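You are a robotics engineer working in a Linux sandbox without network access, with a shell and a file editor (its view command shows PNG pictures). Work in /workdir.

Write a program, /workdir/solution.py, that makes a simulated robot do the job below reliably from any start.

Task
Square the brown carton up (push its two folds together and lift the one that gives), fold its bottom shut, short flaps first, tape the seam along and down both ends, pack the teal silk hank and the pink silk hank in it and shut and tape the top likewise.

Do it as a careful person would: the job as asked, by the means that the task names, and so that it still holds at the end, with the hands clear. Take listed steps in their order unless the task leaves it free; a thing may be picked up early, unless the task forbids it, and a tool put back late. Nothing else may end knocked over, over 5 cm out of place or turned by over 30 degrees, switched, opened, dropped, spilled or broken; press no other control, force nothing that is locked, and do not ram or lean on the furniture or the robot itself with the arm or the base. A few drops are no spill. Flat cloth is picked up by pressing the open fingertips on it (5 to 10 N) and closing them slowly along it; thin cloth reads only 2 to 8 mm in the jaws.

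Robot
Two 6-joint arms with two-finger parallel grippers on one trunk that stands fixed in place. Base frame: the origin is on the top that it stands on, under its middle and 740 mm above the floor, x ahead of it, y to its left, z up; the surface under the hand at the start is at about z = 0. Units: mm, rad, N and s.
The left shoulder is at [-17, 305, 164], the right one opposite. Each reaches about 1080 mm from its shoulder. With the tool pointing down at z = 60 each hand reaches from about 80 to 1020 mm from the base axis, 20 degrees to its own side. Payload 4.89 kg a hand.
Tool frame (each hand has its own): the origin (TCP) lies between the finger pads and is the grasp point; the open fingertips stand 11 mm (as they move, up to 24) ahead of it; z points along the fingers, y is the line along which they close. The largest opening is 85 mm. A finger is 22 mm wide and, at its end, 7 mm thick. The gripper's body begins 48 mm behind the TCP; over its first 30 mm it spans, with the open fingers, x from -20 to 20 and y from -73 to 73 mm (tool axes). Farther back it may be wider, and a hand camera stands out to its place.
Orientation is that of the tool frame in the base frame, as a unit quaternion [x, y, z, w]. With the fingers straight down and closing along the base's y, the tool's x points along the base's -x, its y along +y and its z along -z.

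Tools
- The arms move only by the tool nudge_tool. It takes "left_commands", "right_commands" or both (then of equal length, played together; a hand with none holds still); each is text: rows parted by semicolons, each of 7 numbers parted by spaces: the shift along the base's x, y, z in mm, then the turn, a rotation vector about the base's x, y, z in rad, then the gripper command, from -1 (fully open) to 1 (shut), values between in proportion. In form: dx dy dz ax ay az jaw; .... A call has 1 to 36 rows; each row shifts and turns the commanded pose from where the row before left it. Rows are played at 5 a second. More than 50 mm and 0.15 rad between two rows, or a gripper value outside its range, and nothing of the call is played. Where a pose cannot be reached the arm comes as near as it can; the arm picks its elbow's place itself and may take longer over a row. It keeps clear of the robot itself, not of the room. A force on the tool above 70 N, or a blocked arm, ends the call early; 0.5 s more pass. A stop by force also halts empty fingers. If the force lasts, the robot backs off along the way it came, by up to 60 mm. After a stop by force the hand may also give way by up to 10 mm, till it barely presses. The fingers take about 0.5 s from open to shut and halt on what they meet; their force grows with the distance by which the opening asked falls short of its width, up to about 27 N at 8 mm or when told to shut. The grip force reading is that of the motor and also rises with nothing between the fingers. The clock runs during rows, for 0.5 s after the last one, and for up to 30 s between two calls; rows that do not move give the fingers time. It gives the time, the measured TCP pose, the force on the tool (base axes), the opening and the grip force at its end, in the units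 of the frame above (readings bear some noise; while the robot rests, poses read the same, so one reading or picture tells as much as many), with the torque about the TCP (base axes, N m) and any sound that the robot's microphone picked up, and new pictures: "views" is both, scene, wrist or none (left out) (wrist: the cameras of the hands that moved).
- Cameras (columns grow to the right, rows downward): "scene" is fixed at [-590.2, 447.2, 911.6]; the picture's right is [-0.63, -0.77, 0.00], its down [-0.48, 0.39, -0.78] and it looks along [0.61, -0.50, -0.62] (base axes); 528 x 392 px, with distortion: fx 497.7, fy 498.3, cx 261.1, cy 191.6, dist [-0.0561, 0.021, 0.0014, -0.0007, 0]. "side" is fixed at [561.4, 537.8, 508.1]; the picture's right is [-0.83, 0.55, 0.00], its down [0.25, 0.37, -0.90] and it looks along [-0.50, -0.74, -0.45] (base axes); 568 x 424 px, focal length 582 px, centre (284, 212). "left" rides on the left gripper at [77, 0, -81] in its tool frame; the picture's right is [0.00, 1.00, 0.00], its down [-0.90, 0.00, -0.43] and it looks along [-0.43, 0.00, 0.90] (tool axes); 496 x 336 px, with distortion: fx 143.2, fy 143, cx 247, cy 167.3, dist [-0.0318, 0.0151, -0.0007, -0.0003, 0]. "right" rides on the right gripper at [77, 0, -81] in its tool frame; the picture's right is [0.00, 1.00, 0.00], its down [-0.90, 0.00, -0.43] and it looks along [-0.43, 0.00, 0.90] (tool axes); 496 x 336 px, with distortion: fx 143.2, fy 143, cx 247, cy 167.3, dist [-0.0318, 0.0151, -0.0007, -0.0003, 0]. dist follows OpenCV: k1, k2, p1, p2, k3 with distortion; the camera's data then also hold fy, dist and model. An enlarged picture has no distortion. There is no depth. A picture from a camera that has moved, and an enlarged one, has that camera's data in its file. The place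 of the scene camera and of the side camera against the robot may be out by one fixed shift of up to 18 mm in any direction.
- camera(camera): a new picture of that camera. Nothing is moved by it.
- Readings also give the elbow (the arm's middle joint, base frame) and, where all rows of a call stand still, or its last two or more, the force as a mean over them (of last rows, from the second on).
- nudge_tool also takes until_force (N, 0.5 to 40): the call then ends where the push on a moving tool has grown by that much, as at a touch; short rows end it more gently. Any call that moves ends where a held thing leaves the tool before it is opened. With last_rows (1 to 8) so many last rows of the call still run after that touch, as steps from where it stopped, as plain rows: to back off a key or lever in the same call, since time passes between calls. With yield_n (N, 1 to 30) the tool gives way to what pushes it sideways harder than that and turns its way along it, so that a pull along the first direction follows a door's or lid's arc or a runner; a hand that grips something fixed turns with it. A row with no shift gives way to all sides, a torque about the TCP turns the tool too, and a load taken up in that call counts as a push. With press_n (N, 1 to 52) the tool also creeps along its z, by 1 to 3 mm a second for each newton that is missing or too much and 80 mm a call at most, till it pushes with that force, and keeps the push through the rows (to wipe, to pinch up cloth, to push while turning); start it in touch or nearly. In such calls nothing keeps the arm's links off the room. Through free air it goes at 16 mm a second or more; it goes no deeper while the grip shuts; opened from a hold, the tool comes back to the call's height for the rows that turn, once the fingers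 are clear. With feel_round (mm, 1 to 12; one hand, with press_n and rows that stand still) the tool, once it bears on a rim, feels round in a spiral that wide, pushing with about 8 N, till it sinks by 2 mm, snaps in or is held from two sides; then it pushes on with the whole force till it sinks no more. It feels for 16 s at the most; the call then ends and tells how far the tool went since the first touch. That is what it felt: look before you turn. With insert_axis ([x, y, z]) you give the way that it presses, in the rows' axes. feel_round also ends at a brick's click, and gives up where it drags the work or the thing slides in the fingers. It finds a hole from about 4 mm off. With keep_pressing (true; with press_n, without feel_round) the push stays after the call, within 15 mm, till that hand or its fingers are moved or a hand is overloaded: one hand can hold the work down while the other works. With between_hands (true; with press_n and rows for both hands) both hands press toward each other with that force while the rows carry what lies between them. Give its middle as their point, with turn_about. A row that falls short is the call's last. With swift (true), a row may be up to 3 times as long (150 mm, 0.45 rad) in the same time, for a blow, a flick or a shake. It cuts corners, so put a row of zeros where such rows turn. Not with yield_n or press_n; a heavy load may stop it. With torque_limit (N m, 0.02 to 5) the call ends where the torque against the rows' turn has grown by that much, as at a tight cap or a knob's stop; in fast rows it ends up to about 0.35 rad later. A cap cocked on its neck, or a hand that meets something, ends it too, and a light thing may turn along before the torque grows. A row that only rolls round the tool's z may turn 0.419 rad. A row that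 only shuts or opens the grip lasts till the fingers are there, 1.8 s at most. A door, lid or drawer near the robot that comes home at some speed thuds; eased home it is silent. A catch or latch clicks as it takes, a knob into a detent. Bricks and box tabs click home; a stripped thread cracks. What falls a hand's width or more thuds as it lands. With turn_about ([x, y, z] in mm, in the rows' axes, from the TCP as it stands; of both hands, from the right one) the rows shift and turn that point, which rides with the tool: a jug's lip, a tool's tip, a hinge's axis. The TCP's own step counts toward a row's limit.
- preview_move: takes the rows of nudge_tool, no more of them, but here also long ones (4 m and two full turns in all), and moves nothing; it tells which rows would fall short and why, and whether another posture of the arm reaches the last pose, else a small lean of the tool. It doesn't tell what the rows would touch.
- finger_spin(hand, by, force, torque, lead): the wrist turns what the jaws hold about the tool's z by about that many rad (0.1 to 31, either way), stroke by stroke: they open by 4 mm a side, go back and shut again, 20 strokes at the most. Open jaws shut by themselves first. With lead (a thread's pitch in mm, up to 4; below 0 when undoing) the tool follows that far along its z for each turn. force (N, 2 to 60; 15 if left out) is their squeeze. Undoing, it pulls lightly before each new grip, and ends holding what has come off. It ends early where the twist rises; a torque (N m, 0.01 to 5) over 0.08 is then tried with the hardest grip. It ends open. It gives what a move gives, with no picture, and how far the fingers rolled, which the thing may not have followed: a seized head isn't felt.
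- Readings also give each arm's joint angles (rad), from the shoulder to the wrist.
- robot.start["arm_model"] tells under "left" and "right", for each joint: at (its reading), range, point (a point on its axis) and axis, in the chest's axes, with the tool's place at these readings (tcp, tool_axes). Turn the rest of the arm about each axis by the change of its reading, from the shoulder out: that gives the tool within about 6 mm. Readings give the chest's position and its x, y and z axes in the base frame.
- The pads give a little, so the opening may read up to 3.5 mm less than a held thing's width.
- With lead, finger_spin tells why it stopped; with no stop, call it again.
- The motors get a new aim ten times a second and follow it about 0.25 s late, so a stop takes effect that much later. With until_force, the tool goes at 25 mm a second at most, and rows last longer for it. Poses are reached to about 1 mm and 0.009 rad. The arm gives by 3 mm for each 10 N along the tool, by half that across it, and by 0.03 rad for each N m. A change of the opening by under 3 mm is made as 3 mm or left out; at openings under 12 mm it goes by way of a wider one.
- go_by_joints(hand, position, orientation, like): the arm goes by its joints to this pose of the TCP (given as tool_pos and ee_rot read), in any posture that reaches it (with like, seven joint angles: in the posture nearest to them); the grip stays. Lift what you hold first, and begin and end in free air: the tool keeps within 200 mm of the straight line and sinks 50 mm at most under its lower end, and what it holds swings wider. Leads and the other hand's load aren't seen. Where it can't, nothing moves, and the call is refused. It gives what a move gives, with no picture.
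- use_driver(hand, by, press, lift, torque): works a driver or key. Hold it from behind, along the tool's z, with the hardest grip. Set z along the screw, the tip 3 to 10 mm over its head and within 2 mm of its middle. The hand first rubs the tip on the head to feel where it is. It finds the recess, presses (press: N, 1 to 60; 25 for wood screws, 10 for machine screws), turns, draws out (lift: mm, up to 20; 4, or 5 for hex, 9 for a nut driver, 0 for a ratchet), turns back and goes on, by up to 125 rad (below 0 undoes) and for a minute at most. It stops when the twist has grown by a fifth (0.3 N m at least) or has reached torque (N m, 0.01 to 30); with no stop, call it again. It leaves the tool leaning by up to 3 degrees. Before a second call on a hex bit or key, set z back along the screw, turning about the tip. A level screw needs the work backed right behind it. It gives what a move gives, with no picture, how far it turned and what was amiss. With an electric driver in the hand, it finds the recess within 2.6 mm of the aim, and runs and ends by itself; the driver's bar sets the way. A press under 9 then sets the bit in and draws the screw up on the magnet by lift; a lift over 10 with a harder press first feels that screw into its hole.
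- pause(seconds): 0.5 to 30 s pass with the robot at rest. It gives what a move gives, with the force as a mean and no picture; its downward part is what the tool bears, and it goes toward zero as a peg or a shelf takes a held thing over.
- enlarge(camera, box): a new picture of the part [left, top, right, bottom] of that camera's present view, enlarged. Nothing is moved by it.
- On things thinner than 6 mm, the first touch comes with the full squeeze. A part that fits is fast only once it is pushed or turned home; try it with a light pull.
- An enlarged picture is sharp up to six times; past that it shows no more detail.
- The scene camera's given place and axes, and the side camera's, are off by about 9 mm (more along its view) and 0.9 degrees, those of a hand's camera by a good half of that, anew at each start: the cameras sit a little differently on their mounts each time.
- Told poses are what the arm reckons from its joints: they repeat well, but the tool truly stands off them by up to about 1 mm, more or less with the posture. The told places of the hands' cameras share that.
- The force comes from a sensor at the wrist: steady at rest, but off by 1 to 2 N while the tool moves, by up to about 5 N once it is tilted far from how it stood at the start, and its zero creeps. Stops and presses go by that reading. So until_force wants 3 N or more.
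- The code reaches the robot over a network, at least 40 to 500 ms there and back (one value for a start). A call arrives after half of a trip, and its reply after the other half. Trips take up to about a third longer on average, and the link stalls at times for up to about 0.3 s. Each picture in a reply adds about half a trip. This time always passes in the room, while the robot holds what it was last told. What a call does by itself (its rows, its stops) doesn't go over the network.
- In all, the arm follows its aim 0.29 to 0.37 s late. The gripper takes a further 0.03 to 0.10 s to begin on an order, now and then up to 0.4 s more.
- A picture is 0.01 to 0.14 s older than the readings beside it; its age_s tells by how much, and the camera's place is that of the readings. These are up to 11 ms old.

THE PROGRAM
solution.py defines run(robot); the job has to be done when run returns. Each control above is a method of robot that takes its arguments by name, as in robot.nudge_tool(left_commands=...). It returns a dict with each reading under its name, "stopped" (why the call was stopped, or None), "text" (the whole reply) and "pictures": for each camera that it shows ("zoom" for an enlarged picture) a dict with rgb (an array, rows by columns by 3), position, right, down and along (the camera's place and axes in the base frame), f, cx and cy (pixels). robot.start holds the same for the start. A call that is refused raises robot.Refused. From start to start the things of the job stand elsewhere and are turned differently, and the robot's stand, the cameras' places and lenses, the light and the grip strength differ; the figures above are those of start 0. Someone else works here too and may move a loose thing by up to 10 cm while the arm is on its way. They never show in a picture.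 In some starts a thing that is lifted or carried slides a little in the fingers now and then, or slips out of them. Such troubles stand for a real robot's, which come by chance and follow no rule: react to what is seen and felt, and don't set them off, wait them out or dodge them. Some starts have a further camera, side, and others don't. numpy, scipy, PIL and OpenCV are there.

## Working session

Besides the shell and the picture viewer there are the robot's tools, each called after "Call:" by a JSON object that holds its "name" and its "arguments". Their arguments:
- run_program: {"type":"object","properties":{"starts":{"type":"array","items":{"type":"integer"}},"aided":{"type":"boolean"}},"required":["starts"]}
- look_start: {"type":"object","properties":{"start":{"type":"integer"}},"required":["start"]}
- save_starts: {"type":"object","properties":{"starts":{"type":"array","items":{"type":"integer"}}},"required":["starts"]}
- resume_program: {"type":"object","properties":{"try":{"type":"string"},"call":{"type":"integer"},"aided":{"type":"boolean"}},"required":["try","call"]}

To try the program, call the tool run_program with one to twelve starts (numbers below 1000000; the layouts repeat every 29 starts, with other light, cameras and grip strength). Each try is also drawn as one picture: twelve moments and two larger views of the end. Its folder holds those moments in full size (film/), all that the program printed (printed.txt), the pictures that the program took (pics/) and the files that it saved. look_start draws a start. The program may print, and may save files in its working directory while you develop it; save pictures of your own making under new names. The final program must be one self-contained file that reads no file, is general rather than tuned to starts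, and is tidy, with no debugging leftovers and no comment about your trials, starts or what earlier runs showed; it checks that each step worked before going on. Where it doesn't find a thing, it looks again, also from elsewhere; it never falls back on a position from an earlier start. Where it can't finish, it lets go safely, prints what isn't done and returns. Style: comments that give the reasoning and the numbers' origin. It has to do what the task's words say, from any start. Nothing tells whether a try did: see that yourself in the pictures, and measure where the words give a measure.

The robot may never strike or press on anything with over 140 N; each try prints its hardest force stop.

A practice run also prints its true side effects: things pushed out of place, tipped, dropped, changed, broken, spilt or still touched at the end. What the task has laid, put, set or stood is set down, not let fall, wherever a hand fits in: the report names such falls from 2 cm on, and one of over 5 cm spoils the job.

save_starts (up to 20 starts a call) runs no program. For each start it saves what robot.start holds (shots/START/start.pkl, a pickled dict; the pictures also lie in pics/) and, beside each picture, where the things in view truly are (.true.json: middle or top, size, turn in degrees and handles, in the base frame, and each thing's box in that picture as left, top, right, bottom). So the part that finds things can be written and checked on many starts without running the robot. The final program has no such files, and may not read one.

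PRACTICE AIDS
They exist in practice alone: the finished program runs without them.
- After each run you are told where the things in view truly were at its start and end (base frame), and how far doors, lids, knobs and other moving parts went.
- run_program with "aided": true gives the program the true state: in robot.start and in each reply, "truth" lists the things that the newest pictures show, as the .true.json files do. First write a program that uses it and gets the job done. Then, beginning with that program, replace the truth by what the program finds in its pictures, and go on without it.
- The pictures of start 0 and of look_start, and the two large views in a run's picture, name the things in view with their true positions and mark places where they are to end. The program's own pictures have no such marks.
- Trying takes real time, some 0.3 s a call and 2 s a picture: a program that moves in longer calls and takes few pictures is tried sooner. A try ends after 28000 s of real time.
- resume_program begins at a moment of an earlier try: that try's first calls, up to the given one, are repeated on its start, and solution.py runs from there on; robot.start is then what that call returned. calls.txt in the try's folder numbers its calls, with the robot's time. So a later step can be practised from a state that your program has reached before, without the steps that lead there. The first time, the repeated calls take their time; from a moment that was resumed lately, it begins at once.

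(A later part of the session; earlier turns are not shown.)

```bash
cd /workdir/src && cat p2_cam.py p3_see.py
```

```text
# ----------------------------------------------------------------------------------------------
# The hand cameras
# ----------------------------------------------------------------------------------------------

# Where a camera is meant to sit in its tool's frame, and its right, down and viewing axes.
CAMERA_AT = vec(77, 0, -81)
CAMERA_AXES = np.column_stack([Y, unit(vec(-0.9, 0, -0.43)), unit(vec(-0.43, 0, 0.9))])


class View:
    """A picture without lens distortion, and the place of the camera that took it."""

    def __init__(self, picture, hand, pose):
        self.hand, self.pose = hand, pose
        self.focal = vec(picture["f"], picture.get("fy", picture["f"]))
        self.centre = vec(picture["cx"], picture["cy"]) - 0.5  # OpenCV counts from a pixel's middle
        self.rgb = np.ascontiguousarray(picture["rgb"])
        self.size = self.rgb.shape[1::-1]
        if picture.get("dist") is not None:
            K = np.array([[self.focal[0], 0, self.centre[0]], [0, self.focal[1], self.centre[1]], [0, 0, 1]])
            maps = cv2.initUndistortRectifyMap(K, np.array(picture["dist"], float), None, K, self.size, cv2.CV_32F)
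            self.rgb = cv2.remap(self.rgb, *maps, cv2.INTER_CUBIC, borderMode=cv2.BORDER_REPLICATE)
        self.told_eye = np.array(picture["position"], float)
        self.told_axes = np.column_stack([picture[name] for name in ("right", "down", "along")])
        self.correct(np.zeros(6))

    def correct(self, mount):
        """Allows for a camera that is shifted (mm) and turned (degrees) on its mount."""
        self.eye = self.told_eye + self.told_axes @ mount[:3]
        self.axes = self.told_axes @ Rotation.from_rotvec(np.radians(mount[3:])).as_matrix()

    def project(self, points):
        local = (np.asarray(points) - self.eye) @ self.axes
        return self.centre + self.focal * local[..., :2] / np.maximum(local[..., 2:], 5.0)

    def rays(self, pixels):
        flat = (np.asarray(pixels, float) - self.centre) / self.focal
        rays = flat @ self.axes[:, :2].T + self.axes[:, 2]
        return rays / np.linalg.norm(rays, axis=-1, keepdims=True)

    def at_height(self, pixels, z):
        rays = self.rays(pixels)
        return self.eye + rays * (z - self.eye[2]) / np.minimum(rays[..., 2:], -1e-3)


def matched_corners(views):
    """Pairs of views, with the pixels at which both show the same details."""
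    sift = cv2.SIFT_create(contrastThreshold=0.015)
    found = []
    for view in views:
        grey = cv2.createCLAHE(2.0, (4, 4)).apply(cv2.cvtColor(view.rgb, cv2.COLOR_RGB2GRAY))
        keys, marks = sift.detectAndCompute(grey, None)
        found.append((view, np.array([key.pt for key in keys]) - 0.25, marks))
    pairs = []
    for i, (a, pixels_a, marks_a) in enumerate(found):
        for b, pixels_b, marks_b in found[:i]:
            good = [(best.queryIdx, best.trainIdx) for best, second in cv2.BFMatcher().knnMatch(marks_a, marks_b, k=2)
                    if best.distance < 0.8 * second.distance]
            if good:
                in_a, in_b = np.transpose(good)
                pairs.append((a, pixels_a[in_a], b, pixels_b[in_b]))
    return pairs


def ray_misses(a, pixels_a, b, pixels_b):
    """By how many pixels two views' rays to the same details miss each other, and how far off they meet."""
    rays_a, rays_b, base = a.rays(pixels_a), b.rays(pixels_b), b.eye - a.eye
    plane_a, plane_b, cross = np.cross(base, rays_a), np.cross(base, rays_b), np.cross(rays_a, rays_b)
    miss = cross @ base / np.sqrt((plane_a ** 2).sum(1) + (plane_b ** 2).sum(1))
    depth = np.minimum((plane_a * cross).sum(1), (plane_b * cross).sum(1)) / ((cross ** 2).sum(1) + 1e-12)
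    return miss * a.focal[0], depth


def camera_mounts(views):
    """How each hand camera really sits on its mount (stated: about 5 mm and 0.5 degrees off, more
    along its view). Only with the right mounts do all views' rays to one detail meet."""
    pairs = matched_corners(views)
    spread, mounts = np.tile([4, 4, 8, 0.5, 0.5, 0.5], 2), np.zeros(12)

    def misses(mounts, pairs):
        for view in views:
            view.correct(mounts.reshape(2, 6)[HANDS.index(view.hand)])
        return [ray_misses(*pair) for pair in pairs]

    for gate, noise in ((8, 1.0), (2, 0.4), (1, 0.2)):  # pixels; wrong matches are weeded out by stages
        kept = []
        for (a, in_a, b, in_b), (miss, depth) in zip(pairs, misses(mounts, pairs)):
            good = (abs(miss) < gate) & (depth > 170)  # anything nearer is the hand itself
            if good.sum() >= 4:
                kept.append((a, in_a[good], b, in_b[good]))
        if len(kept) < len(views):
            raise Trouble("the hand cameras show too little to be measured in")
        mounts = least_squares(lambda m: np.concatenate([miss for miss, _ in misses(m, kept)] + [0.1 * m / spread]),
                               mounts, loss="cauchy", f_scale=noise, x_scale=spread).x
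    misses(mounts, [])
    return dict(zip(HANDS, mounts.reshape(2, 6)))


# ----------------------------------------------------------------------------------------------
# Finding things: a model of convex parts is moved until its outline lies on the thing's outline
# ----------------------------------------------------------------------------------------------

def ramp(value, low, high):
    return np.clip((value - low) / (high - low), 0, 1)


def hues(view):
    """Red over green and green over blue, as shares, so that shade does not change them."""
    r, g, b = np.moveaxis(cv2.GaussianBlur(view.rgb.astype(np.float32), (0, 0), 0.7), 2, 0)
    return (r - g) / (r + g + 10), (g - b) / (g + b + 10)


# Each of these gives 1 for a thing's colour and 0 for others. Red over green is about -0.17 for
# the table, 0.02 for paper, 0.13 for card, 0.5 for the gun's red and the pink hank and -0.7 for
# the teal one; green over blue is 0.1 for the table, 0.2 for card and 0.5 for the tape.
def card_colour(red, yellow):
    return ramp(red, -0.04, 0.06)


def paper_colour(red, yellow):
    return ramp(red, -0.09, -0.02)


def gun_colour(red, yellow):
    vivid = np.maximum(ramp(red, 0.2, 0.3), ramp(yellow, 0.3, 0.4))
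    return ramp(red, -0.02, 0.1) * ramp(yellow, -0.15, -0.05) * (0.5 + 0.5 * vivid)


def teal_colour(red, yellow):
    return ramp(-red, 0.2, 0.4) * ramp(-yellow, -0.15, -0.08)


def pink_colour(red, yellow):
    return ramp(red, 0.1, 0.3) * ramp(-yellow, -0.04, 0.1)


def outlines(view, parts):
    """For each convex part, its corners in the picture and the order of those on its outline."""
    corners = [view.project(part) for part in parts]
    return [(c, cv2.convexHull(c.astype(np.float32), returnPoints=False)[:, 0]) for c in corners]


def silhouette(view, parts, shrink=1):
    mask = np.zeros((view.size[1] // shrink, view.size[0] // shrink), np.uint8)
    for corners, order in outlines(view, parts):
        points = np.clip((corners[order] + 0.5) / shrink - 0.5, -1e4, 1e4)
        cv2.fillConvexPoly(mask, np.round(points * 8).astype(np.int32), 1, shift=3)
    return mask


def hidden_by(view, rods):
    """The pixels that the arms cover."""
    mask = np.zeros(view.size[::-1], np.uint8)
    ring = np.array([heading(yaw)[0] for yaw in range(0, 360, 30)])
    for point, radius in zip(*rod_points(rods, 9)):
        offset = point - view.eye
        if offset @ view.axes[:, 2] > 0 and norm(offset) > 1.3 * radius + 5:
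            radius = (radius + 3) / np.sqrt(1 - ((radius + 3) / norm(offset)) ** 2)
            disc = view.project(point + radius * ring @ frame(offset, view.axes[:, 0] + 0.01).T)
            cv2.fillConvexPoly(mask, cv2.convexHull(np.clip(disc, -1e4, 1e4).astype(np.int32)), 1)
    return mask > 0


class Sight:
    """What one view says about one thing: 1 where it shows the thing's colour, -1 where it shows
    another, and 0 where it cannot tell because an arm is in the way or no table is behind."""

    def __init__(self, view, colour):
        self.view = view
        ground = view.at_height(np.dstack(np.meshgrid(*map(range, view.size))), 0)[..., :2]
        self.known = ((ground > TABLE_MIN + 8) & (ground < TABLE_MAX - 8)).all(2) & ~view.hidden
        self.score = ((2 * colour(*hues(view)) - 1) * self.known).astype(np.float32)
        width, height = view.size[0] // 2, view.size[1] // 2
        self.coarse = cv2.resize(self.score[:2 * height, :2 * width], (width, height), interpolation=cv2.INTER_AREA)

    def edges(self, parts, reach):
        """Points on the model's outline, as (corner, next corner, share between them), their outward
        normals, and how many pixels out the thing's edge lies (nan if there is none in reach)."""
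        spots, normals, first, everything = [], [], 0, []
        for corners, order in outlines(self.view, parts):
            for i, j in zip(order, np.roll(order, -1)):
                span = corners[j] - corners[i]
                count = min(int(norm(span) / 5 + 0.7), 150)
                spots += [(first + i, first + j, (k + 0.5) / count) for k in range(count)]
                normals += [vec(span[1], -span[0]) / (norm(span) + 1e-9)] * count
            first += len(corners)
            everything.append(corners)
        spots, normals = np.reshape(spots, (-1, 3)), np.reshape(normals, (-1, 2))
        points = on_outline(np.vstack(everything), spots)
        keep = ((sample(silhouette(self.view, parts), points + 2.5 * normals) < 0.3)
                & (sample(self.known, points + 3 * normals) > 0.9) & (sample(self.known, points - 3 * normals) > 0.9))
        spots, normals, points = spots[keep], normals[keep], points[keep]
        steps = np.arange(-reach, reach + 0.1, 0.25)
        rise = 0
        for gap in (0.7, 2.0):
            inner, outer = (sample(self.score, points[:, None] + (steps + side)[:, None] * normals[:, None])
                            for side in (-gap, gap))
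            rise = rise + (inner - outer) * (outer != 0) * (inner != 0)
        best = np.argmax(rise - 0.5 * abs(steps) / reach, axis=1)
        found = np.where(rise[np.arange(len(best)), best] > 1.0, steps[best], np.nan)
        return spots, normals, points + found[:, None] * normals, found


def on_outline(corners, spots):
    i, j, share = spots[:, 0].astype(int), spots[:, 1].astype(int), spots[:, 2:]
    return corners[i] * (1 - share) + corners[j] * share


def sample(image, pixels):
    return map_coordinates(image, [pixels[..., 1], pixels[..., 0]], float, order=1)


def coverage(sights, parts):
    return sum(float((silhouette(sight.view, parts, 2) * sight.coarse).sum()) for sight in sights)


def settle(sights, model, numbers, steps):
    """Shifts and turns the model by ever smaller steps for as long as it covers more of the colour."""
    best = coverage(sights, model(numbers))
    for step in steps:
        moved = True
        while moved:
            moved = False
            for change in np.vstack([np.eye(3), -np.eye(3)]) * step * vec(1, 1, 0.5):
                trial = np.r_[numbers[:3] + change, numbers[3:]]
                score = coverage(sights, model(trial))
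                if score > best:
                    best, numbers, moved = score, trial, True
    return best, numbers


Fit = namedtuple("Fit", "numbers share doubt")


def fit_outline(sights, model, numbers, spread):
    """Gauss-Newton on the outline. numbers are x, y, yaw and then the model's own, which are known
    beforehand within spread. Tells what share of the outline lies on an edge, and the doubt left
    in the place (mm, a degree counting as two)."""
    before, trust = numbers, np.r_[1e-5, 1e-5, 1e-5, 4 / np.square(spread)]
    for reach in (16, 10, 7, 5, 4, 3, 3):
        parts = model(numbers)
        shapes = [np.vstack(parts)] + [np.vstack(model(numbers + 0.1 * change)) for change in np.eye(len(numbers))]
        normal, pull, offsets = np.diag(trust), trust * (before - numbers), []
        for sight in sights:
            spots, normals, _, offset = sight.edges(parts, reach)
            offsets.append(offset)
            seen = np.isfinite(offset)
            out = np.array([(on_outline(sight.view.project(shape), spots) * normals).sum(1) for shape in shapes])
            slope = (out[1:] - out[0])[:, seen] / 0.1
            weighted = slope / (1 + (offset[seen] * 4 / reach) ** 2)
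            normal, pull = normal + weighted @ slope.T, pull + weighted @ offset[seen]
        numbers = numbers + np.linalg.solve(normal, pull)
    offsets = np.concatenate(offsets)
    doubt = norm(np.sqrt(np.diag(np.linalg.inv(normal))[:3]) * vec(1, 1, 2))
    return Fit(numbers, (abs(offsets) < 2).sum() / max(len(offsets), 12), doubt)


def likely_spots(sights, height, size):
    """The three spots of the table over which the views agree best on seeing the colour."""
    x, y = np.meshgrid(*[np.arange(low, high, 8.0) for low, high in zip(TABLE_MIN, TABLE_MAX)])
    points = np.dstack([x, y, np.full_like(x, height)])
    votes = np.array([sample(sight.score, sight.view.project(points)) for sight in sights])
    votes = cv2.GaussianBlur(np.maximum(votes.sum(0), 0) / np.maximum((votes != 0).sum(0), 1), (0, 0), size / 24)
    spots = []
    for _ in range(3):
        spots.append(points.reshape(-1, 3)[votes.argmax()])
        votes[np.linalg.norm(points - spots[-1], axis=2) < size] = -1
    return spots


# ---- The things' models, about their own middle on the table

HALF_LENGTH, HALF_WIDTH, WALL, BOARD, FLAP = 114, 79, 91, 4, 76  # the carton, from outside


def block(x, y, z):
    return np.array([(a, b, c) for a in x for b in y for c in z], float)


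def drum(middle, radius, low, high):
    return np.array([middle + radius * heading(yaw)[0] + z * Z for yaw in range(0, 360, 15) for z in (low, high)])


def leaflet_parts():
    """A sheet of 420 x 310 that leans back by 31.5 degrees."""
    return [block((-210, 210), (0, 3), (0, 310)) @ turn(X, -31.5).T + vec(0, -96, 1)]


def hank_parts():
    return [np.array([(s * x, 24 * k * cos(a), 27 + 21 * k * sin(a)) for s in (-1, 1)
                      for x, k in ((42, 1), (56, 0.8), (65, 0.4)) for a in range(0, 360, 30)])]


def gun_parts():
    """The roll of tape and the handle, about the roll's middle; the nose lies toward +x."""
    return [drum(0 * X, 57, 5, 53), block((-184, -55), (-40, -18), (15, 43))]


def flat_parts():
    """The flat carton, about the middle of the wall that lies underneath."""
    return [np.vstack([block((-112, 262), (-121.5, 121.5), (1, 9)), block((40,), (-121.5, 121.5), (13,))])]


def tube_parts(angle):
    """The opened carton on its side, with the end walls at this angle."""
    corners = block((-HALF_LENGTH, HALF_LENGTH), (-121.5, 121.5), (-HALF_WIDTH, HALF_WIDTH))
    return [corners @ np.array([X, Y, (cos(angle), 0, sin(angle))]) + HALF_WIDTH * sin(angle) * Z]


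def box_parts(top, angle=90, long_left=90, long_right=90, short_near=90, short_far=90):
    """The standing carton with the flaps at its upper end folded in by these angles."""
    parts = [block((-HALF_LENGTH, HALF_LENGTH), (-HALF_WIDTH, HALF_WIDTH), (0, top - 3))]
    for inward, hinge, half, fold in ((-Y, vec(0, 77, top - 2), 108, long_left), (Y, vec(0, -77, top - 2), 108, long_right),
                                      (X, vec(-112, 0, top - 6), 73, short_near), (-X, vec(112, 0, top - 6), 73, short_far)):
        axes = np.array([sin(fold) * inward + cos(fold) * Z, (inward[1], inward[0], 0), sin(fold) * Z - cos(fold) * inward])
        parts.append(hinge + block((0, FLAP), (-half, half), (-2, 2)) @ axes)
    return [part @ np.array([X, (cos(angle), sin(angle), 0), Z]) for part in parts]


def on_end_parts():
    """The carton standing on an end wall, its open flaps toward +x."""
    return [block((-47.5, 121.5), (-HALF_WIDTH, HALF_WIDTH), (0, 2 * HALF_LENGTH))]


Model = namedtuple("Model", "parts colour own spread", defaults=((), ()))


def placed(model):
    return lambda numbers: [part @ about(2, np.radians(numbers[2])).T + level(numbers) for part in model.parts(*numbers[3:])]


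def locate(views, model, guess=None):
    """The best fit of the model to the views: at the guess if it fits there, else anywhere."""
    sights, shape = [Sight(view, model.colour) for view in views], placed(model)
    fits = []
    if guess is not None:
        numbers = np.r_[guess.c[:2], guess.yaw, model.own]
        for steps in ((), (40, 20, 10, 5)):
            fits.append(fit_outline(sights, shape, settle(sights, shape, numbers, steps)[1], model.spread))
            if fits[-1].share > 0.8:
                return fits[-1]
    corners = np.vstack(model.parts(*model.own))
    starts = [np.r_[spot[:2], yaw, model.own] for yaw in range(-180, 180, 20)
              for spot in likely_spots(sights, corners[:, 2].mean(), np.ptp(corners[:, 1]))]
    starts.sort(key=lambda numbers: -coverage(sights, shape(numbers)))
    settled = sorted((settle(sights, shape, numbers, (32, 16, 8, 4)) for numbers in starts[:5]), key=lambda s: -s[0])
    fits += [fit_outline(sights, shape, numbers, model.spread) for _, numbers in settled[:2]]
    return max(fits, key=lambda fit: fit.share - 0.02 * fit.doubt)


def standing(top, long=90, short=90, loose=8):
    return Model(lambda *own: box_parts(top, *own), card_colour, (90, long, long, short, short), (3, loose, loose, loose, loose))


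LEAFLET = Model(leaflet_parts, paper_colour)
GUN = Model(gun_parts, gun_colour)
HANKS = {"teal": Model(hank_parts, teal_colour), "pink": Model(hank_parts, pink_colour)}
FLAT = Model(flat_parts, card_colour)
TUBE = Model(tube_parts, card_colour, (81,), (6,))
ON_END = Model(on_end_parts, card_colour)
```

```bash
cd /workdir/src && cat p4_job.py
```

```text
# ----------------------------------------------------------------------------------------------
# The job
# ----------------------------------------------------------------------------------------------

HIGH = 330  # the TCP crosses the table at this height, 40 over the tallest thing (the leaflet)
REST = {"left": Pose(vec(370, 290, 380), frame(-Z, -X), 85), "right": Pose(vec(500, -380, 380), frame(-Z, -X), 85)}


class Place(namedtuple("Place", "c yaw")):
    """A spot on the table and a heading."""

    @property
    def axes(self):
        return heading(self.yaw)

    def toward(self, other, k):
        return Place(self.c + k * (other.c - self.c), self.yaw + k * wrap(other.yaw - self.yaw))

    def near(self, other, distance, degrees):
        return norm(self.c - other.c) < distance and abs(wrap(self.yaw - other.yaw)) < degrees


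LEAFLET_PARK = Place(vec(620, 325, 0), -90)
SQUARING = Place(vec(430, -122, 0), -72)
BENCH = Place(vec(460, 5, 0), 0)
GUN_READY = Place(vec(520, -450, 0), -70)
SHELF = vec(215, -170, 0)



def along(places, count=6):
    """Places spaced out along a way."""
    return [a.toward(b, k) for a, b in zip(places, places[1:]) for k in np.linspace(0, 1, count + 1)]


def pairs(poses):
    """A list of (left, right) as the two hands' waypoints."""
    return [list(way) for way in zip(*poses)]


def leaflet_grip(place):
    e, t = place.axes
    up = sin(31.5) * t + cos(31.5) * Z
    return Pose(place.c - 94 * t + 3 * Z + 130 * up + 200 * e, frame(-e * sin(58) - up * cos(58), up), 60)


def clamp(middle, across, half, roll=0, lean=30):
    """Both hands' fingertips on opposite walls; across points from the left hand to the right."""
    poses = []
    for inward in (across, -across):
        R = turn(-across, roll) @ leaning(inward, lean, -inward)
        poses.append(Pose(middle - half * inward - R @ vec(-11, 0, 16), R, 70))
    return poses


def on_flap(hinge, inward, angle, lean, face=1, radius=55, w=30):
    """Fingertips on the outer (face 1) or inner (-1) side of a flap that is folded in by angle."""
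    along = sin(angle) * inward + cos(angle) * Z
    normal = face * (sin(angle) * Z - cos(angle) * inward)
    R = leaning(inward, lean, -inward)
    tip = R[:, 2] * tip_length(w)
    depth = tip @ normal - 11 * abs(R[:, 0] @ normal)
    return Pose(hinge + along * (radius - tip @ along) + normal * (BOARD / 2 - depth), R, w)


ROLL = vec(-110, 62, 0)
HANDLE = vec(-200, 33.3, 2)
GUN_HELD = (vec(-202.2, 33.2, 0.6), leaning(X, 43.5, X))


def gun_grip(place):
    axes = turn(Z, place.yaw)
    return Pose(place.c + 29 * Z + axes @ (HANDLE - ROLL), axes @ leaning(X, 38, X), 50)


class Job:
    def __init__(self, robot):
        self.robot = robot
        self.arms = Arms(robot)
        self.mounts = {hand: np.zeros(6) for hand in HANDS}
        self.at = {}

    # ---- looking and getting about

    def view(self, hand, target=None, radius=0):
        pose = self.arms.pose(hand)
        if target is None:
            picture = self.robot.camera(camera=hand)["pictures"][hand]
        else:
            x, y, z = (target - pose.p - pose.R @ CAMERA_AT) @ pose.R @ CAMERA_AXES
            half = np.minimum(143 * radius / z * vec(1.48, 1), (248, 168))
            middle = np.clip(vec(248, 168) + 143 * vec(x, y) / z, half, (496, 336) - half)
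            box = [int(v) for v in (*(middle - half), *(middle + half))]
            picture = self.robot.enlarge(camera=hand, box=box)["pictures"]["zoom"]
        view = View(picture, hand, pose)
        view.correct(self.mounts[hand])
        return view

    def over(self, left=None, right=None, height=HIGH):
        """Brings hands to poses by way of the given height."""
        arms = self.arms
        goals = {hand: pose for hand, pose in zip(HANDS, (left, right)) if pose}
        rising = {hand: arms.told[hand].at_height(height) for hand in goals if arms.told[hand].p[2] < height - 5}
        if rising:
            arms.move(**rising, step=40)
        arms.travel(**{hand: pose.at_height(max(height, pose.p[2])) for hand, pose in goals.items()})
        if any(pose.p[2] < height for pose in goals.values()):
            arms.move(**goals)

    def vantage(self, hand, target, eye):
        """A roomy pose from which the camera sees target, as near to eye as may be."""
        other = np.vstack([POST, self.arms.rods(HANDS[hand == "left"])])
        now, distance, best = inverse(hand, self.arms.told[hand]), norm(eye - target), (-np.inf, None)
        for shift in [0 * X] + [size * heading(yaw)[0] for size in (70, 140, 220) for yaw in range(0, 360, 45)]:
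            sight = unit(target - eye - shift)
            for side in range(0, 360, 30):
                R = frame(sight, heading(side)[0])
                pose = Pose(target - distance * sight - R @ CAMERA_AT, R, 85)
                q = inverse(hand, pose)
                if q is None:
                    continue
                score = -norm(shift) / 4 - 4 * abs(q - now).max()
                if score > best[0]:
                    line = np.r_[target, target - (distance - 150) * sight, 0][None]
                    hidden = rod_gap(line, np.vstack([other, arm_rods(hand, q, 85)[:5]]))
                    score += 3 * min(0, room(hand, pose, other) - 45) + min(0, hidden - 60)
                    best = max(best, (score, pose), key=lambda entry: entry[0])
        return best[1]

    def find(self, name, shape, views):
        raise NotImplementedError

    def look(self, name, shape, hands, height=0, radius=250):
        target = self.at[name].c + height * Z
        return self.find(name, shape, [self.view(hand, target, radius) for hand in hands])

    def look_down(self, name, shape, eyes, height=0, radius=250):
        target = self.at[name].c + height * Z
        self.over(**{hand: self.vantage(hand, target, self.at[name].c + eye) for hand, eye in eyes.items()})
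        return self.look(name, shape, eyes, height, radius)

    # ---- steps

    def survey(self):
        views = []
        for spot, side, lean in (((420, -380, 380), 180, 20), ((380, -330, 450), 150, -30), ((350, -420, 370), 90, 0),
                                 ((330, -350, 420), 40, -10), ((330, -330, 400), -105, -10), ((380, -400, 360), 180, -10)):
            side = heading(side)[0]
            right = Pose(vec(*spot), leaning(-side, lean, side), 85)
            self.over(Pose(MIRROR @ right.p - 170 * Y, MIRROR @ right.R @ MIRROR, 85), right, 360)
            views += [self.view(hand) for hand in HANDS]
        self.mounts = camera_mounts(views)
        for name in ("leaflet", "carton", "gun", "teal", "pink"):
            self.find(name, "flat", views)
        self.home = dict(self.at)

    def slide_leaflet(self, goal):
        arms = self.arms
        place = self.at["leaflet"]
        grip = leaflet_grip(place)
        self.over(REST["left"], grip.by(-60 * grip.R[:, 2]))
        self.look("leaflet", "", HANDS, 130, 400)
        arms.move(right=grip, step=20)
        arms.move(right=grip.open(0), rest=3)
        lane = Place(vec(570, min(place.c[1], goal.c[1]) + 60, 0), -90)
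        arms.move(right=[leaflet_grip(spot).open(0) for spot in (lane, goal)], step=25)
        end = leaflet_grip(goal)
        arms.move(right=end, rest=2)
        arms.move(right=end.by(-70 * end.R[:, 2]))
        self.at["leaflet"] = goal
        self.look("leaflet", "", HANDS, 130, 400)
        self.over(right=REST["right"])

    def press_down(self, hand, pose, more):
        """Lowers the fingertips until they touch, about at pose, and then by more."""
        arms = self.arms
        arms.move(**{hand: pose.by(9 * Z)}, step=20)
        if arms.move(**{hand: pose.by(-12 * Z)}, step=2, until_force=5):
            raise Trouble("the fingers met nothing")
        print('   touch', round(arms.told[hand].p[2] - pose.p[2], 1))
        arms.move(**{hand: pose.at_height(arms.told[hand].p[2] - more)}, rest=1)
        return arms.told[hand].p[2]

    def drag_carton(self):
        arms = self.arms

        def near_end(spot, z):
            e, t = spot.axes
            return Pose(spot.c - 60 * e + 45 * t + z * Z, turn(t, -2) @ leaning(-t, 20, -t), 70)

        def far_end(spot, z):
            e, t = spot.axes
            return Pose(spot.c + 190 * e + z * Z, frame(-Z, -t), 40)

        place = self.at["carton"]
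        self.over(near_end(place, 90))
        place = self.look("carton", "flat", ["left"], 0, 400)
        z = self.press_down("left", near_end(place, 31), 5)
        lane = Place(vec(380, (place.c[1] - 175) / 2, 0), place.yaw)
        arms.move([near_end(spot, z) for spot in (lane, Place(vec(450, -160, 0), SQUARING.yaw))], step=15)
        arms.move(arms.told["left"].at_height(260))
        self.at["carton"] = SQUARING
        place = self.look("carton", "flat", ["left"], 0, 300)
        for _ in range(3):
            self.over(near_end(place, 60), far_end(place, 60), height=150)
            z = self.press_down("left", near_end(place, 31), 4), self.press_down("right", far_end(place, 35), 4)
            arms.move(*pairs((near_end(spot, z[0]), far_end(spot, z[1])) for spot in along([place, SQUARING], 12)), step=12, rest=1)
            fr(arms, 'drag')
            arms.move(near_end(SQUARING, 220), far_end(SQUARING, 220))
            self.at["carton"] = SQUARING
            place = self.look("carton", "flat", HANDS, 0, 400)
            if place.near(SQUARING, 10, 3):
                return

    def square(self):
        arms = self.arms
        place = self.at["carton"]
        e = place.axes[0]
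        fold, hinge = place.c - 106 * e + BOARD * Z, place.c + 106 * e + BOARD * Z

        def backstop(angle, squeeze):
            R = leaning(e, np.clip(angle - 50, 0, 44), -e)
            tip, z = R @ vec(-11, 0, 21), tip_drop(R, 40) + 0.5
            inset = ((z + tip[2] - BOARD) * cos(angle) - BOARD) / sin(angle) if angle > 60 else -BOARD
            return Pose(fold + e * (inset + squeeze) - tip, R, 40).at_height(z)

        def lifter(angle, squeeze, rise=0):
            R = leaning(e, np.interp(angle, [2, 90, 120], [0, 25, 55]), e)
            edge = hinge + 142 * (cos(angle) * e + sin(angle) * Z) + BOARD * (e + Z)
            return Pose(edge - squeeze * unit(edge - fold) - R @ vec(-11, 0, 10) + rise * Z, R, 40)

        ready = [backstop(2, -11), lifter(2, -19).at_height(23.1)]
        self.over(*[pose.by(40 * Z) for pose in ready], height=150)
        self.look("carton", "flat", HANDS, 0, 400)
        arms.move(*[[pose.by(10 * Z), pose] for pose in ready], step=10)
        arms.move(backstop(2, 8), lifter(2, 8), step=3); fr(arms, 'squeeze')
        arms.move(right=[lifter(angle, 8) for angle in (3, 4, 5, 6, 8, 10)], step=3)
        squeezes = [(angle, np.interp(angle, [10, 20, 30], [8, 0, -1])) for angle in range(15, 106, 5)]
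        arms.move(*pairs((backstop(*s), lifter(*s)) for s in squeezes), step=14); fr(arms, '105')
        arms.move(right=lifter(110, 0, -1))
        arms.move([arms.told["left"].by(-30 * e), arms.told["left"].by(-110 * e + 40 * Z)])
        arms.move(right=[lifter(angle, 0, -1) for angle in range(115, 131, 5)], step=14); fr(arms, '130')
        arms.move(right=[lifter(angle, 0, -1) for angle in range(131, 145)], until_force=5)
        arms.move(right=[lifter(angle, -2, 2) for angle in range(130, 65, -5)], step=14)
        arms.move(right=arms.told["right"].by(20 * (e + Z)))
        self.at["carton"] = Place(place.c + 12 * e, place.yaw)

    def stand_up(self):
        arms = self.arms
        place = self.at["carton"]
        arms.travel(*clamp(place.c + 135 * Z, place.axes[0], HALF_LENGTH + 45))
        place = self.look("carton", "tube", HANDS, 75, 400)
        e = place.axes[0]
        arms.move(*clamp(place.c + 75 * Z, e, HALF_LENGTH + 25, -45))
        arms.move(*clamp(place.c + 75 * Z, e, HALF_LENGTH - 4, -45), step=5, rest=2); fr(arms, 'clamp')
        way = [clamp(place.c + 130 * Z, e, HALF_LENGTH - 4, -45)]
        c, e = SQUARING.c, SQUARING.axes[0]
        way += [clamp(c + 165 * Z, e, HALF_LENGTH - 4, roll) for roll in range(-45, 46, 5)]
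        arms.move(*pairs(way + [clamp(c + 130 * Z, e, HALF_LENGTH - 4, 45)]), step=20)
        arms.move(*clamp(c + 120.5 * Z, e, HALF_LENGTH - 4, 45), step=3, rest=1)
        arms.move(*clamp(c + 120.5 * Z, e, HALF_LENGTH + 6, 45), step=3)
        arms.move(*clamp(c + 120.5 * Z, e, HALF_LENGTH + 40, 45))
        self.at["carton"] = SQUARING

    def shift_carton(self, shape, goal, z):
        arms = self.arms
        place = self.at["carton"]
        arms.travel(*clamp(place.c + (z + 130) * Z, place.axes[0], HALF_LENGTH + 50, lean=12))
        place = self.look("carton", shape, HANDS, z, 400)

        def held(k, rise, gap, lean=12):
            return clamp(place.c + k * (goal.c - place.c) + (z + rise) * Z,
                         heading(place.yaw + k * (goal.yaw - place.yaw))[0], HALF_LENGTH + gap, lean=lean)

        arms.move(*held(0, 0, 25))
        arms.move(*held(0, 0, -4), step=5, rest=2); fr(arms, 'clamp')
        arms.move(*pairs([held(k, 8, -4) for k in np.linspace(0, 1, 13)] + [held(1, 0, -4)]), step=20, rest=2)
        arms.move(*held(1, 0, 8), step=3)
        arms.move(*pairs([held(1, 60, 10), held(1, 160, 20, 4)]))
        self.at["carton"] = goal

    def fold_short_flaps(self, shape, top):
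        arms = self.arms
        place = self.at["carton"]
        e = place.axes[0]

        def on(angle):
            lean = np.interp(angle, [-15, 30, 120, 160], [8, 20, 20, 4])
            return [on_flap(place.c - 112 * inward + (top - 6) * Z, inward, angle, lean) for inward in (e, -e)]

        self.over(*on(-15), height=top + 110)
        arms.move(*pairs(on(angle) for angle in range(-10, 161, 5)), rest=2); fr(arms, 'short')
        arms.move(*pairs(on(angle) for angle in range(150, 59, -10)))

    def fold_long_flaps(self, shape, top, start):
        arms = self.arms
        place = self.at["carton"]
        t = place.axes[1]

        def on(angle):
            return [on_flap(place.c - 77 * inward + (top - 2) * Z, inward, angle, 28) for inward in (-t, t)]

        self.over(*on(start), height=top + 110)
        arms.move(*pairs(on(angle) for angle in range(start + 5, 31, 5))); fr(arms, 'long30')
        arms.move(*pairs(on(angle) for angle in range(35, 96, 5)), rest=1); fr(arms, 'long')
        arms.move(*pairs(on(angle) for angle in range(85, 24, -10)))

    def look_at_box(self, shape, top):
        return self.look_down("carton", shape, {"left": vec(-130, 260, top + 270), "right": vec(-130, -260, top + 270)}, top - 40, 220)

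    def roomiest(self, hand, choices, poses):
        """The first of the choices whose poses leave the arm 35 mm of room, else the one with most."""
        other = np.vstack([POST, self.arms.rods(HANDS[hand == "left"])])
        best = (0, None)
        for choice in choices:
            least = 35
            for pose in poses(choice):
                least = min(least, room(hand, pose, other))
                if least <= best[0]:
                    break
            else:
                best = (least, choice)
            if least == 35:
                break
        if best[1] is None:
            raise Trouble(f"the {hand} hand has no room to get at it")
        print('   choice', best)
        return best[1]

    def drag_gun(self, goal):
        arms = self.arms

        def fingers(spot, rise, side, lean):
            side = heading(spot.yaw + side)[0]
            R = leaning(side, lean, side)
            return Pose(spot.c - R @ vec(0, 0, tip_length(70)), R, 70).at_height(54 + rise + tip_drop(R, 70))

        def way():
            inward = norm(goal.c - GUN_READY.c) < norm(place.c - GUN_READY.c)
            return [place, Place((place.c + goal.c) / 2, place.yaw if inward else goal.yaw), goal]

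        place = self.at["gun"]
        style = self.roomiest("right", [(side, lean) for lean in (0, 12, -12, 24, -24, 35, -35) for side in range(0, 360, 15)],
                              lambda style: [fingers(place, 150, *style)] + [fingers(spot, 0, *style) for spot in along(way())])
        self.over(right=fingers(place, 60, *style), height=200)
        place = self.look("gun", "", ["right"], 30, 300)
        z = self.press_down("right", fingers(place, 0, *style), 5); fr(arms, 'press %s' % arms.reading['right_wrist_torque'])
        arms.move(right=[fingers(spot, 0, *style).at_height(z) for spot in way()[1:]], step=15, swing=0.08)
        arms.move(right=fingers(goal, 120, *style))
        self.at["gun"] = goal
        self.look("gun", "", ["right"], 30, 300)

    def tape(self, top):
        arms = self.arms
        box = self.at["carton"]
        c, (e, t) = box.c, box.axes

        def across_seam(rise):
            R = leaning(e, 30, -e)
            return Pose(c - 20 * e + (top + rise) * Z - R @ vec(11, 0, tip_length(64)), R, 64)

        def beside_seam(rise):
            R = leaning(-t, 25, t)
            return Pose(c + 64 * t + (top + rise) * Z - R @ vec(11, 0, tip_length(80)), R, 80)

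        def roller(s, z, tilt):
            nose, back = e * sin(tilt) - Z * cos(tilt), Z * sin(tilt) + e * cos(tilt)
            axes = np.column_stack([nose, back, np.cross(nose, back)])
            return Pose(c - s * e + (top + z) * Z + axes @ held[0], axes @ held[1], 0)

        held = GUN_HELD
        self.over(across_seam(70), gun_grip(self.at["gun"]).by(70 * Z), height=top + 110)
        grip = gun_grip(self.look("gun", "", ["right"], 30, 300))
        self.look("carton", "long", ["left"], top, 400)
        arms.move([across_seam(50), across_seam(-10)], step=8, rest=1); fr(arms, 'hold')
        arms.move(right=grip, step=15)
        arms.move(right=grip.open(0), rest=2)
        arms.least_opening["right"] = 12
        name, shape = "held", "0"; self.view("right")
        arms.move(right=[grip.by(45 * Z).open(0), roller(-150, 130 - top, 5).by(-120 * t), roller(-138, -57, 5)], step=48, swing=0.145, rest=1)
        shape = "1"; self.view("right"); st('air'); fr(arms, 'air')
        arms.move(right=roller(-117, -57, 5), step=4, rest=1); fr(arms, 'wall')
        arms.move(right=roller(-117, -4, 5), step=8); fr(arms, 'up')
        arms.move(right=[roller(s, z, 5) for s, z in ((-124, 4), (-120, 18), (-104, 18), (-102, 10))]); fr(arms, 'corner')
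        arms.move(right=roller(-30, 10, 5), step=10); fr(arms, 'half')
        arms.move(across_seam(50), step=15)
        arms.travel([across_seam(70).by(120 * t), beside_seam(40).by(30 * t)])
        arms.move([beside_seam(5), beside_seam(-10)], step=10); fr(arms, 'side')
        shape = "2"; self.view("right"); self.view("left"); st('side')
        arms.move(right=[roller(*at) for at in ((10, 10, 20), (50, 7.5, 40), (95, 4.5, 54), (112, 4.5, 54))], step=10); fr(arms, 'end')
        arms.move(right=[roller(s, z, 54) for s, z in ((134, 5), (134, -16), (122, -16))], step=7); fr(arms, 'wall2')
        arms.move(right=roller(122, -57, 54), step=8); fr(arms, 'down')
        arms.move(right=roller(123.5, -57, 36), swing=0.05); fr(arms, 'cut')
        arms.move(right=[roller(136, -57, 36), roller(136, 30, 25), roller(60, 40, 20).by(-100 * t)])
        grip = gun_grip(GUN_READY).open(0)
        arms.move(right=[grip.by(60 * Z), grip.by(14 * Z)], step=48, swing=0.145)
        shape = "3"; self.view("right")
        arms.move(right=grip, step=4, rest=1); fr(arms, 'put')
        del arms.least_opening["right"]
        arms.move(right=grip.open(45), rest=2)
        arms.move(beside_seam(100).by(30 * t), grip.open(45).by(120 * Z))
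        self.look("gun", "", ["right"], 30, 300)

    def tip_over(self, shape, low, high):
        arms = self.arms
        place = self.at["carton"]
        self.over(*clamp(place.c + (low + 40) * Z, -place.axes[1], HALF_WIDTH + 40, 45), height=260)
        place = self.look("carton", shape, HANDS, low, 400)

        def held(k, rise, gap):
            middle = place.c + k * (BENCH.c - place.c) + (rise + low * cos(90 * k) + high * sin(90 * k)) * Z
            return clamp(middle, -heading(place.yaw + k * (BENCH.yaw - place.yaw))[1], HALF_WIDTH + gap, 45 - 90 * k)

        arms.move(*held(0, 0, 12))
        arms.move(*held(0, 0, -4), step=4, rest=2); fr(arms, 'clamp')
        arms.move(*pairs(held(k, 8, -4) for k in np.linspace(0, 1, 19)), step=20)
        arms.move(*held(1, 0, -4), step=3, rest=1)
        arms.move(*held(1, 0, 6), step=3)
        arms.move(*held(1, 20, 40))
        self.at["carton"] = BENCH

    def spread_long_flaps(self):
        arms = self.arms
        place = self.at["carton"]
        t = place.axes[1]

        def on(angle):
            return [on_flap(place.c - 77 * inward + 93 * Z, inward, angle, 15, -1, 60) for inward in (-t, t)]

        self.over(*on(10), height=220)
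        arms.move(*pairs(on(angle) for angle in range(5, -71, -5)), rest=1, until_force=15); fr(arms, 'spread')
        arms.move(*pairs(on(angle) for angle in range(-60, -19, 10)))
```

```bash
cd /workdir/src && for f in dev.py dev2.py e.py mk dr show ed.py off.py tv.py; do echo "=== $f"; cat $f; done
```

```text
=== dev.py


# ================= DEV ONLY =================
import json as _json, pickle as _pickle, traceback as _tb, sys as _sys
from PIL import Image as _Image
np.set_printoptions(suppress=True, precision=1, linewidth=200)
class Spy:
    """robot proxy: saves pictures with truth, remembers the truth"""
    def __init__(s,r):
        s._r=r; s.start=r.start; s.Refused=r.Refused; s.n=0; s.T={}; s.read={}; s.calls=0; s.tag=''; s.fresh={}; s.note(r.start)
    def note(s,o):
        if o.get('truth'): s.fresh={t['name']:t for t in o['truth']}; s.T.update(s.fresh)
        if 'left_tool_pos' in o: s.read={k:v for k,v in o.items() if k.startswith(('left_','right_')) or k=='t'}
    def __getattr__(s,name):
        f=getattr(s._r,name)
        def g(**k):
            o=f(**k); s.note(o); s.calls+=1
            if name in('camera','enlarge') and not DRY:
                p=list(o['pictures'].values())[0]; s.n+=1; nm='v%03d_%s_%s'%(s.n,k['camera'][0],s.tag)
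                _Image.fromarray(p['rgb']).save(nm+'.png',compress_level=1)
                _json.dump({a:b for a,b in p.items() if a!='rgb'}|{'truth':o.get('truth'),'read':s.read,'hand':k['camera'],'call':s.calls},open(nm+'.json','w'),default=lambda o:o.tolist())
            if name=='nudge_tool':
                ex=[l for l in o['text'].split('\n') if not l.startswith(('t:','left_','right_','chest','stopped in','hardest','stops so','left joints','right joints'))]
                st=o['stopped']
                if st and 'as was asked' not in st: print('    stop#%d'%s.calls,st[11:75].replace('the held thing left the tool; the command','LEFT'))
                ex=[l[:110] for l in ex if not l.startswith('stopped')]
                if ex: print('    >>#%d'%s.calls,ex)
            return o
        return g
DRY=False
def st(tag=''):
    T=SPY.fresh
    print('  [%d %.0fs]'%(SPY.calls,SPY.read.get('t',0)),tag,' '.join('%s=%d'%(''.join(w[0] for w in n[13:].split()).replace('f','F',n.startswith('brown carton front')),round(t['now'])) for n,t in T.items() if 'now' in t and abs(t['now'])>.5 and n[13:] not in('back wall','right wall')),
          *[(k.split()[-1][:3] if 'hank' not in k else k[:4],*[int(v) for v in T[k].get('centre',T[k].get('top'))],int(T[k]['yaw']),T[k].get('tilt')) for k in('brown carton inside',)+WATCH if k in T])
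WATCH=()
def fr(arms,tag=''):
    print('   ',tag,*['%s e%s F%s w%.1f'%(h[0],arms.pose(h).p-arms.told[h].p,arms.force(h),arms.pose(h).w) for h in HANDS])
def snap(name,centre,radius,cam=None):
    if DRY: return
    P=SPY.start.get('pictures',{})
    cam=cam or 'scene'
    if not hasattr(SPY,'cams') or 'cams' not in SPY.__dict__: SPY.__dict__['cams']={}
    if cam not in SPY.cams: SPY.cams[cam]=P[cam] if cam in P else SPY._r.camera(camera=cam)['pictures'][cam]; SPY.calls+=cam not in P
    c=SPY.cams[cam]; d=np.asarray(centre,float)-c['position']; z=d@c['along']
    u=c['cx']+c['f']*(d@c['right'])/z; v=c['cy']+c['f']*(d@c['down'])/z; r=c['f']*radius/z; H,W=c['rgb'].shape[:2]
    o=SPY._r.enlarge(camera=cam,box=[int(b) for b in(max(0,u-r*1.3),max(0,v-r),min(W,u+r*1.3),min(H,v+r))]); SPY.note(o); SPY.calls+=1
    _Image.fromarray(o['pictures']['zoom']['rgb']).save('a%03d_%s.png'%(SPY.calls,name))
Spy.cams=None
_play=Arms.play
_NAMES='foot sh up el fo w0 w1 w2 cam k f k f'.split()
def leafgap(r):
    p=getattr(JOB[0],'at',{}).get('leaflet')
    if p is None: return 99
    e,t=p.axes; up=sin(31.5)*t+cos(31.5)*Z; P,rad=rod_points(r); q=abs((P-(p.c-94*t+155*up))@np.column_stack([up,e,np.cross(up,e)]))-vec(155,210,4)
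    return (np.linalg.norm(np.maximum(q,0),axis=1)-rad).min()
JOB=[None]
def _checked(s,rows,**k):
    worst={}; cur=dict(s.told)
    for i,row in enumerate(rows):
        cur.update(row)
        if i%2 and i<len(rows)-1: continue
        Rd={}
        for h in HANDS:
            q=inverse(h,cur[h])
            if q is None: worst[h+'ik']=(-1,cur[h].p); continue
            r=Rd[h]=arm_rods(h,q,cur[h].w)
            if h not in row: continue
            for key,v in(('wall',(742-r[:,[0,3]].max(1)-r[:,6]).min()-5),('ward',(725-r[:,[1,4]].max(1)-r[:,6]).min()),('self',min(rod_gap(r[5:],r[:3]),rod_gap(r[7:],r[4:5]))),('post',rod_gap(r[2:],POST)),('leaf',99 if 'slide_leaflet' in str(_tb.extract_stack()) else leafgap(r)),('sing',np.degrees(q[4])),('table',(r[1:9][:,[2,5]].min(1)-r[1:9,6]).min())):
                if v<10 and v<worst.get(h+key,(99,))[0]: worst[h+key]=(round(v),cur[h].p.round())
        if len(Rd)==2:
            g=rod_gap(Rd['left'][2:],Rd['right'][2:])
            if g<10 and g<worst.get('arms',(99,))[0]:
                worst['arms']=(round(g),min((rod_gap(Rd['left'][a:a+1],Rd['right'][b:b+1]),_NAMES[a],_NAMES[b]) for a in range(2,13) for b in range(2,13))[1:],i)
    if worst: print('    !!',[f.name for f in _tb.extract_stack()[-5:-2]],worst)
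    return _play(s,rows,**k)
def run(robot):
    global SPY,DRY
    DRY=type(robot).__name__=='Fake'
    if DRY: Arms.play=_checked
    SPY=Spy(robot)
    try: main(SPY)
    except Exception as e: print('EXC',repr(e)[:200],[(f.name,f.lineno) for f in _tb.extract_tb(e.__traceback__)][1:],[f.line[:130] for f in _tb.extract_tb(e.__traceback__) if f.name not in('move','play','travel','rows','_checked')][-1])
    finally:
        if not DRY: _pickle.dump((SPY.read,SPY.T),open('last.pkl','wb'))
        for n in [n for n in SPY.T if 'NOPE' in n]: pass
        print((' '*150+'\n')*22)
=== dev2.py
NAMES={'leaflet':'carton leaflet','gun':'red tape gun','teal':'teal silk hank','pink':'pink silk hank','carton':'brown carton inside'}
def true_place(T,name,shape,old=None):
    t=T.get(NAMES[name])
    if t is None: return None
    c=level(t.get('centre',t.get('top'))); yaw=t['yaw']; e,n=heading(yaw)
    if name=='gun': c=c+31*e+12*n
    if name=='carton':
        a=[T[k]['now'] if 'back' not in k else 180-T[k]['now'] for k in('brown carton left wall','brown carton right wall','brown carton back wall') if k in T]
        a=a[0] if a else 90
        if shape in('flat','tube'): c=c+39.5*n
        if shape=='end':
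            a,b=[vec(*T['brown carton '+k]['pivot']) for k in('back top flap','front top flap')]; yaw=yaw_of(a-b)-90
            return Place(level(a+b)/2-45.5*heading(yaw)[0],yaw)
        if shape!='flat': c=c+75*cos(a)*e
        if old is not None: yaw=old.yaw+wrap(yaw-old.yaw,180)
    return Place(c,yaw)
def _find(s,name,shape,views):
    JOB[0]=s
    if DRY and name in s.at: return s.at[name]
    p=true_place(SPY.T,name,shape,s.at.get(name))
    if p is None: p=Place(vec(200,-570,0),0); print('no truth',name)
    s.at[name]=p
    if not DRY and len(views)<9: st('%s %s %s %.0f'%(name,shape,p.c[:2],p.yaw))
    return p
Job.find=_find
_view=Job.view
def _v(s,*a):
    f=_sys._getframe(1)
    while 'name' not in f.f_locals and f.f_code.co_name not in('survey','main'): f=f.f_back
    SPY.tag=f.f_locals.get('name','cal')+'-'+str(f.f_locals.get('shape',''))[:8]; return _view(s,*a)
Job.view=_v
_cm=camera_mounts
camera_mounts=lambda v:_cm(v) if not DRY else {h:np.zeros(6) for h in HANDS}
_fr=fr
fr=lambda *a:None if DRY else _fr(*a)
def state(j,tag):
    if not DRY: print('#',tag,SPY.calls,end=' '); open('state_%s.txt'%tag,'w').write(repr(_pickle.dumps({k:({n:tuple(p) if isinstance(p,tuple) else p for n,p in v.items()}) for k,v in vars(j).items() if isinstance(v,dict)})))
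def restore(j,b):
    for k,v in _pickle.loads(b).items(): setattr(j,k,{n:Place(*p) if isinstance(p,tuple) else p for n,p in v.items()})
=== e.py
WATCH=('red tape gun',)
def main(robot):
    j=Job(robot); restore(j,STATE); j.tape(169); j.look_at_box('taped',169); state(j,'taped'); j.tip_over('taped',122,114); j.tip_over('end',114,47.5)
    j.look_at_box('up',95); state(j,'up'); j.spread_long_flaps(); j.look_at_box('spread',95); state(j,'spread')
=== mk
#!/bin/bash
# ./mk [run state]
cd /workdir/src; cat p?_*.py dev.py dev2.py > ../solution.py
[ -n "$1" ] && echo "STATE=$(cat $(ls -d ../runs/$1* | head -1)/state_$2.txt)" >> ../solution.py
cat e.py >> ../solution.py; python3 -m py_compile ../solution.py
=== dr
#!/bin/bash
cd /workdir/src; python3 dry.py "$@" 2>&1| grep -v '^ *$' | cut -c1-220; echo dry done
=== show
#!/bin/bash
cd /workdir; d=$(ls -d runs/* | sort -V | tail -1); echo $d; grep -v '^ *$' $d/printed.txt | cut -c1-${W:-230}; tail -1 $d/calls.txt
python3 -c "from PIL import Image; Image.new('RGB',(8,8)).save('/tmp/m.png')"
ls $d/a*.png >/dev/null 2>&1 && python3 mont.py /tmp/m.png ${1:-3} $(ls -v $d/a*.png); date +%T
=== ed.py
def ed(f,*prs):
    s=open('/workdir/src/'+f).read()
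    for a,b in zip(prs[::2],prs[1::2]):
        assert s.count(a)==1,(s.count(a),a); s=s.replace(a,b)
    open('/workdir/src/'+f,'w').write(s)
def between(f,a,b,new):
    s=open('/workdir/src/'+f).read(); i=s.index(a); j=s.index(b,i+1) if b else len(s)
    open('/workdir/src/'+f,'w').write(s[:i]+new+s[j:])
=== off.py
import glob,json,sys,time,os
from PIL import Image
for f in ('p1_base','p2_cam','p3_see','p4_job'):
    if os.path.exists(f'/workdir/src/{f}.py'): exec(open(f'/workdir/src/{f}.py').read())
np.set_printoptions(suppress=True, precision=2, linewidth=200)
def load(f):
    f=f[:-4]; j=json.load(open(f+'.json')); j['rgb']=np.array(Image.open(f+'.png')); h=j['hand']; r=j['read']
    v=View(j,h,Pose(np.array(r[h+'_tool_pos']),Rotation.from_quat(r[h+'_ee_rot']).as_matrix(),r[h+'_gripper_width']))
    v.truth={t['name']:t for t in j['truth'] or []}; v.read=r; v.name=f
    v.hidden=hidden_by(v,np.vstack([arm_rods(k,np.delete(r[k+'_joint angles'],2),min(85,r[k+'_gripper_width'])) for k in HANDS])); v.call=j['call']; return v
def ortho(v,o,a,b,ra,rb,s=3,grid=20):
    u=np.arange(ra[0],ra[1],1/s); w=np.arange(rb[1],rb[0],-1/s)
    m=v.project(np.array(o)+u[None,:,None]*np.array(a)+w[:,None,None]*np.array(b)).astype(np.float32)
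    im=cv2.remap(v.rgb,m[...,0],m[...,1],cv2.INTER_LINEAR); ov=im.copy()
    if grid:
        for t in range(int(np.ceil(ra[0]/grid))*grid,ra[1],grid):
            x=int((t-ra[0])*s); cv2.line(ov,(x,0),(x,im.shape[0]),(255,255,255),1); [cv2.putText(i,str(t),(x+2,12),0,0.4,(255,255,0)) for i in(im,ov)]
        for t in range(int(np.ceil(rb[0]/grid))*grid,rb[1],grid):
            y=int((rb[1]-t)*s); cv2.line(ov,(0,y),(im.shape[1],y),(255,255,255),1); [cv2.putText(i,str(t),(2,y-2),0,0.4,(255,255,0)) for i in(im,ov)]
    return cv2.addWeighted(im,0.7,ov,0.3,0)
def save(ims,n=3,f='/tmp/m.png'):
    w=max(i.shape[1] for i in ims);h=max(i.shape[0] for i in ims); n=min(n,len(ims)); W=np.zeros((h*((len(ims)+n-1)//n),w*n,3),np.uint8)
    for k,i in enumerate(ims): W[h*(k//n):h*(k//n)+i.shape[0],w*(k%n):w*(k%n)+i.shape[1]]=i
    Image.fromarray(W).save(f)
sys.path.insert(0,'/workdir/dev'); from lay import layout
=== tv.py
exec(open('/workdir/src/off.py').read())
import pickle
s=open('/workdir/src/dev2.py').read(); exec(s[:s.index('def _find')])
def mounts(d):
    if not glob.glob(d+'/v*cal*.png'):
        d=[x for x in sorted(glob.glob('/workdir/runs/*_'+d.split('_')[-1])) if len(glob.glob(x+'/v*cal*.png'))>=12][-1]
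    f='/tmp/mounts_'+d.split('/')[-1]
    if not os.path.exists(f): pickle.dump(camera_mounts([load(x) for x in sorted(glob.glob(d+'/v*cal*.png'))]),open(f,'wb'))
    return pickle.load(open(f,'rb'))
def groups(d):
    M=mounts(d); G=[]
    for f in sorted(glob.glob(d+'/v*.png')):
        v=load(f); v.correct(M[v.hand]); tag=f.split('/')[-1][7:-4]
        if G and G[-1][0]==tag and (tag.startswith('cal') or v.call==G[-1][1][-1].call+1): G[-1][1].append(v)
        else: G.append((tag,[v]))
    return G
def draw(v,model,fit):
    im=v.rgb.copy(); s=Sight(v,model.colour); im[~s.known]=im[~s.known]//2+vec(0,0,60).astype(np.uint8); parts=placed(model)(fit.numbers)
    for c,o in outlines(v,parts): cv2.polylines(im,[np.clip(c[o]*8,-1e5,1e5).astype(np.int32)],True,(255,255,0),1,cv2.LINE_AA,3)
    sp,n,p,f=s.edges(parts,3); P=on_outline(v.project(np.vstack(parts)),sp)
    for q,k in zip(P,f):
        if not abs(k)<2: cv2.circle(im,(int(q[0]),int(q[1])),2,(255,0,255),-1)
    cv2.putText(im,v.name.split('/')[-1]+' %.2f'%fit.share,(3,12),0,.45,(255,255,255)); return im
MODELS={'leaflet':LEAFLET,'gun':GUN,**HANKS,'flat':FLAT,'tube':TUBE,'open':standing(169,0,5),'short':standing(169,0,88),'long':standing(169,46),'taped':standing(169),'end':ON_END,'up':standing(95,0,0)}
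if __name__=='__main__':
  ims=[]; pat=sys.argv[2] if len(sys.argv)>2 else '.'
  for d in sorted(x for p in sys.argv[1].split(',') for x in glob.glob('/workdir/runs/'+p+'*')):
    print(d.split('/')[-1],end=': ')
    for tag,V in groups(d):
        T={}; [T.update(v.truth) for v in V]
        if tag.startswith('held'): continue
        for name,shape in ([(n,'flat') for n in NAMES] if tag.startswith('cal') else [tag.split('-')]):
            if not re.search(pat,tag+name): continue
            tp=true_place(T,name,shape)
            if tp is None: continue
            m=MODELS[shape if name=='carton' else name]; t=time.time()
            f=locate(V,m,None if tag.startswith('cal') else Place(tp.c+vec(9,-8,0),tp.yaw+3))
            print('%s %s %.2f %.1f %.1fs'%(shape if name=='carton' else name,np.r_[f.numbers[:2]-tp.c[:2],wrap(f.numbers[2]-tp.yaw,180),f.numbers[3:]].round(1).tolist(),f.share,f.doubt,time.time()-t),end=' | ')
            if len(sys.argv)>3: ims+=[draw(v,m,f) for v in V[slice(*eval(sys.argv[3]))]]
    print()
  if ims: save(ims[:12],4)
```

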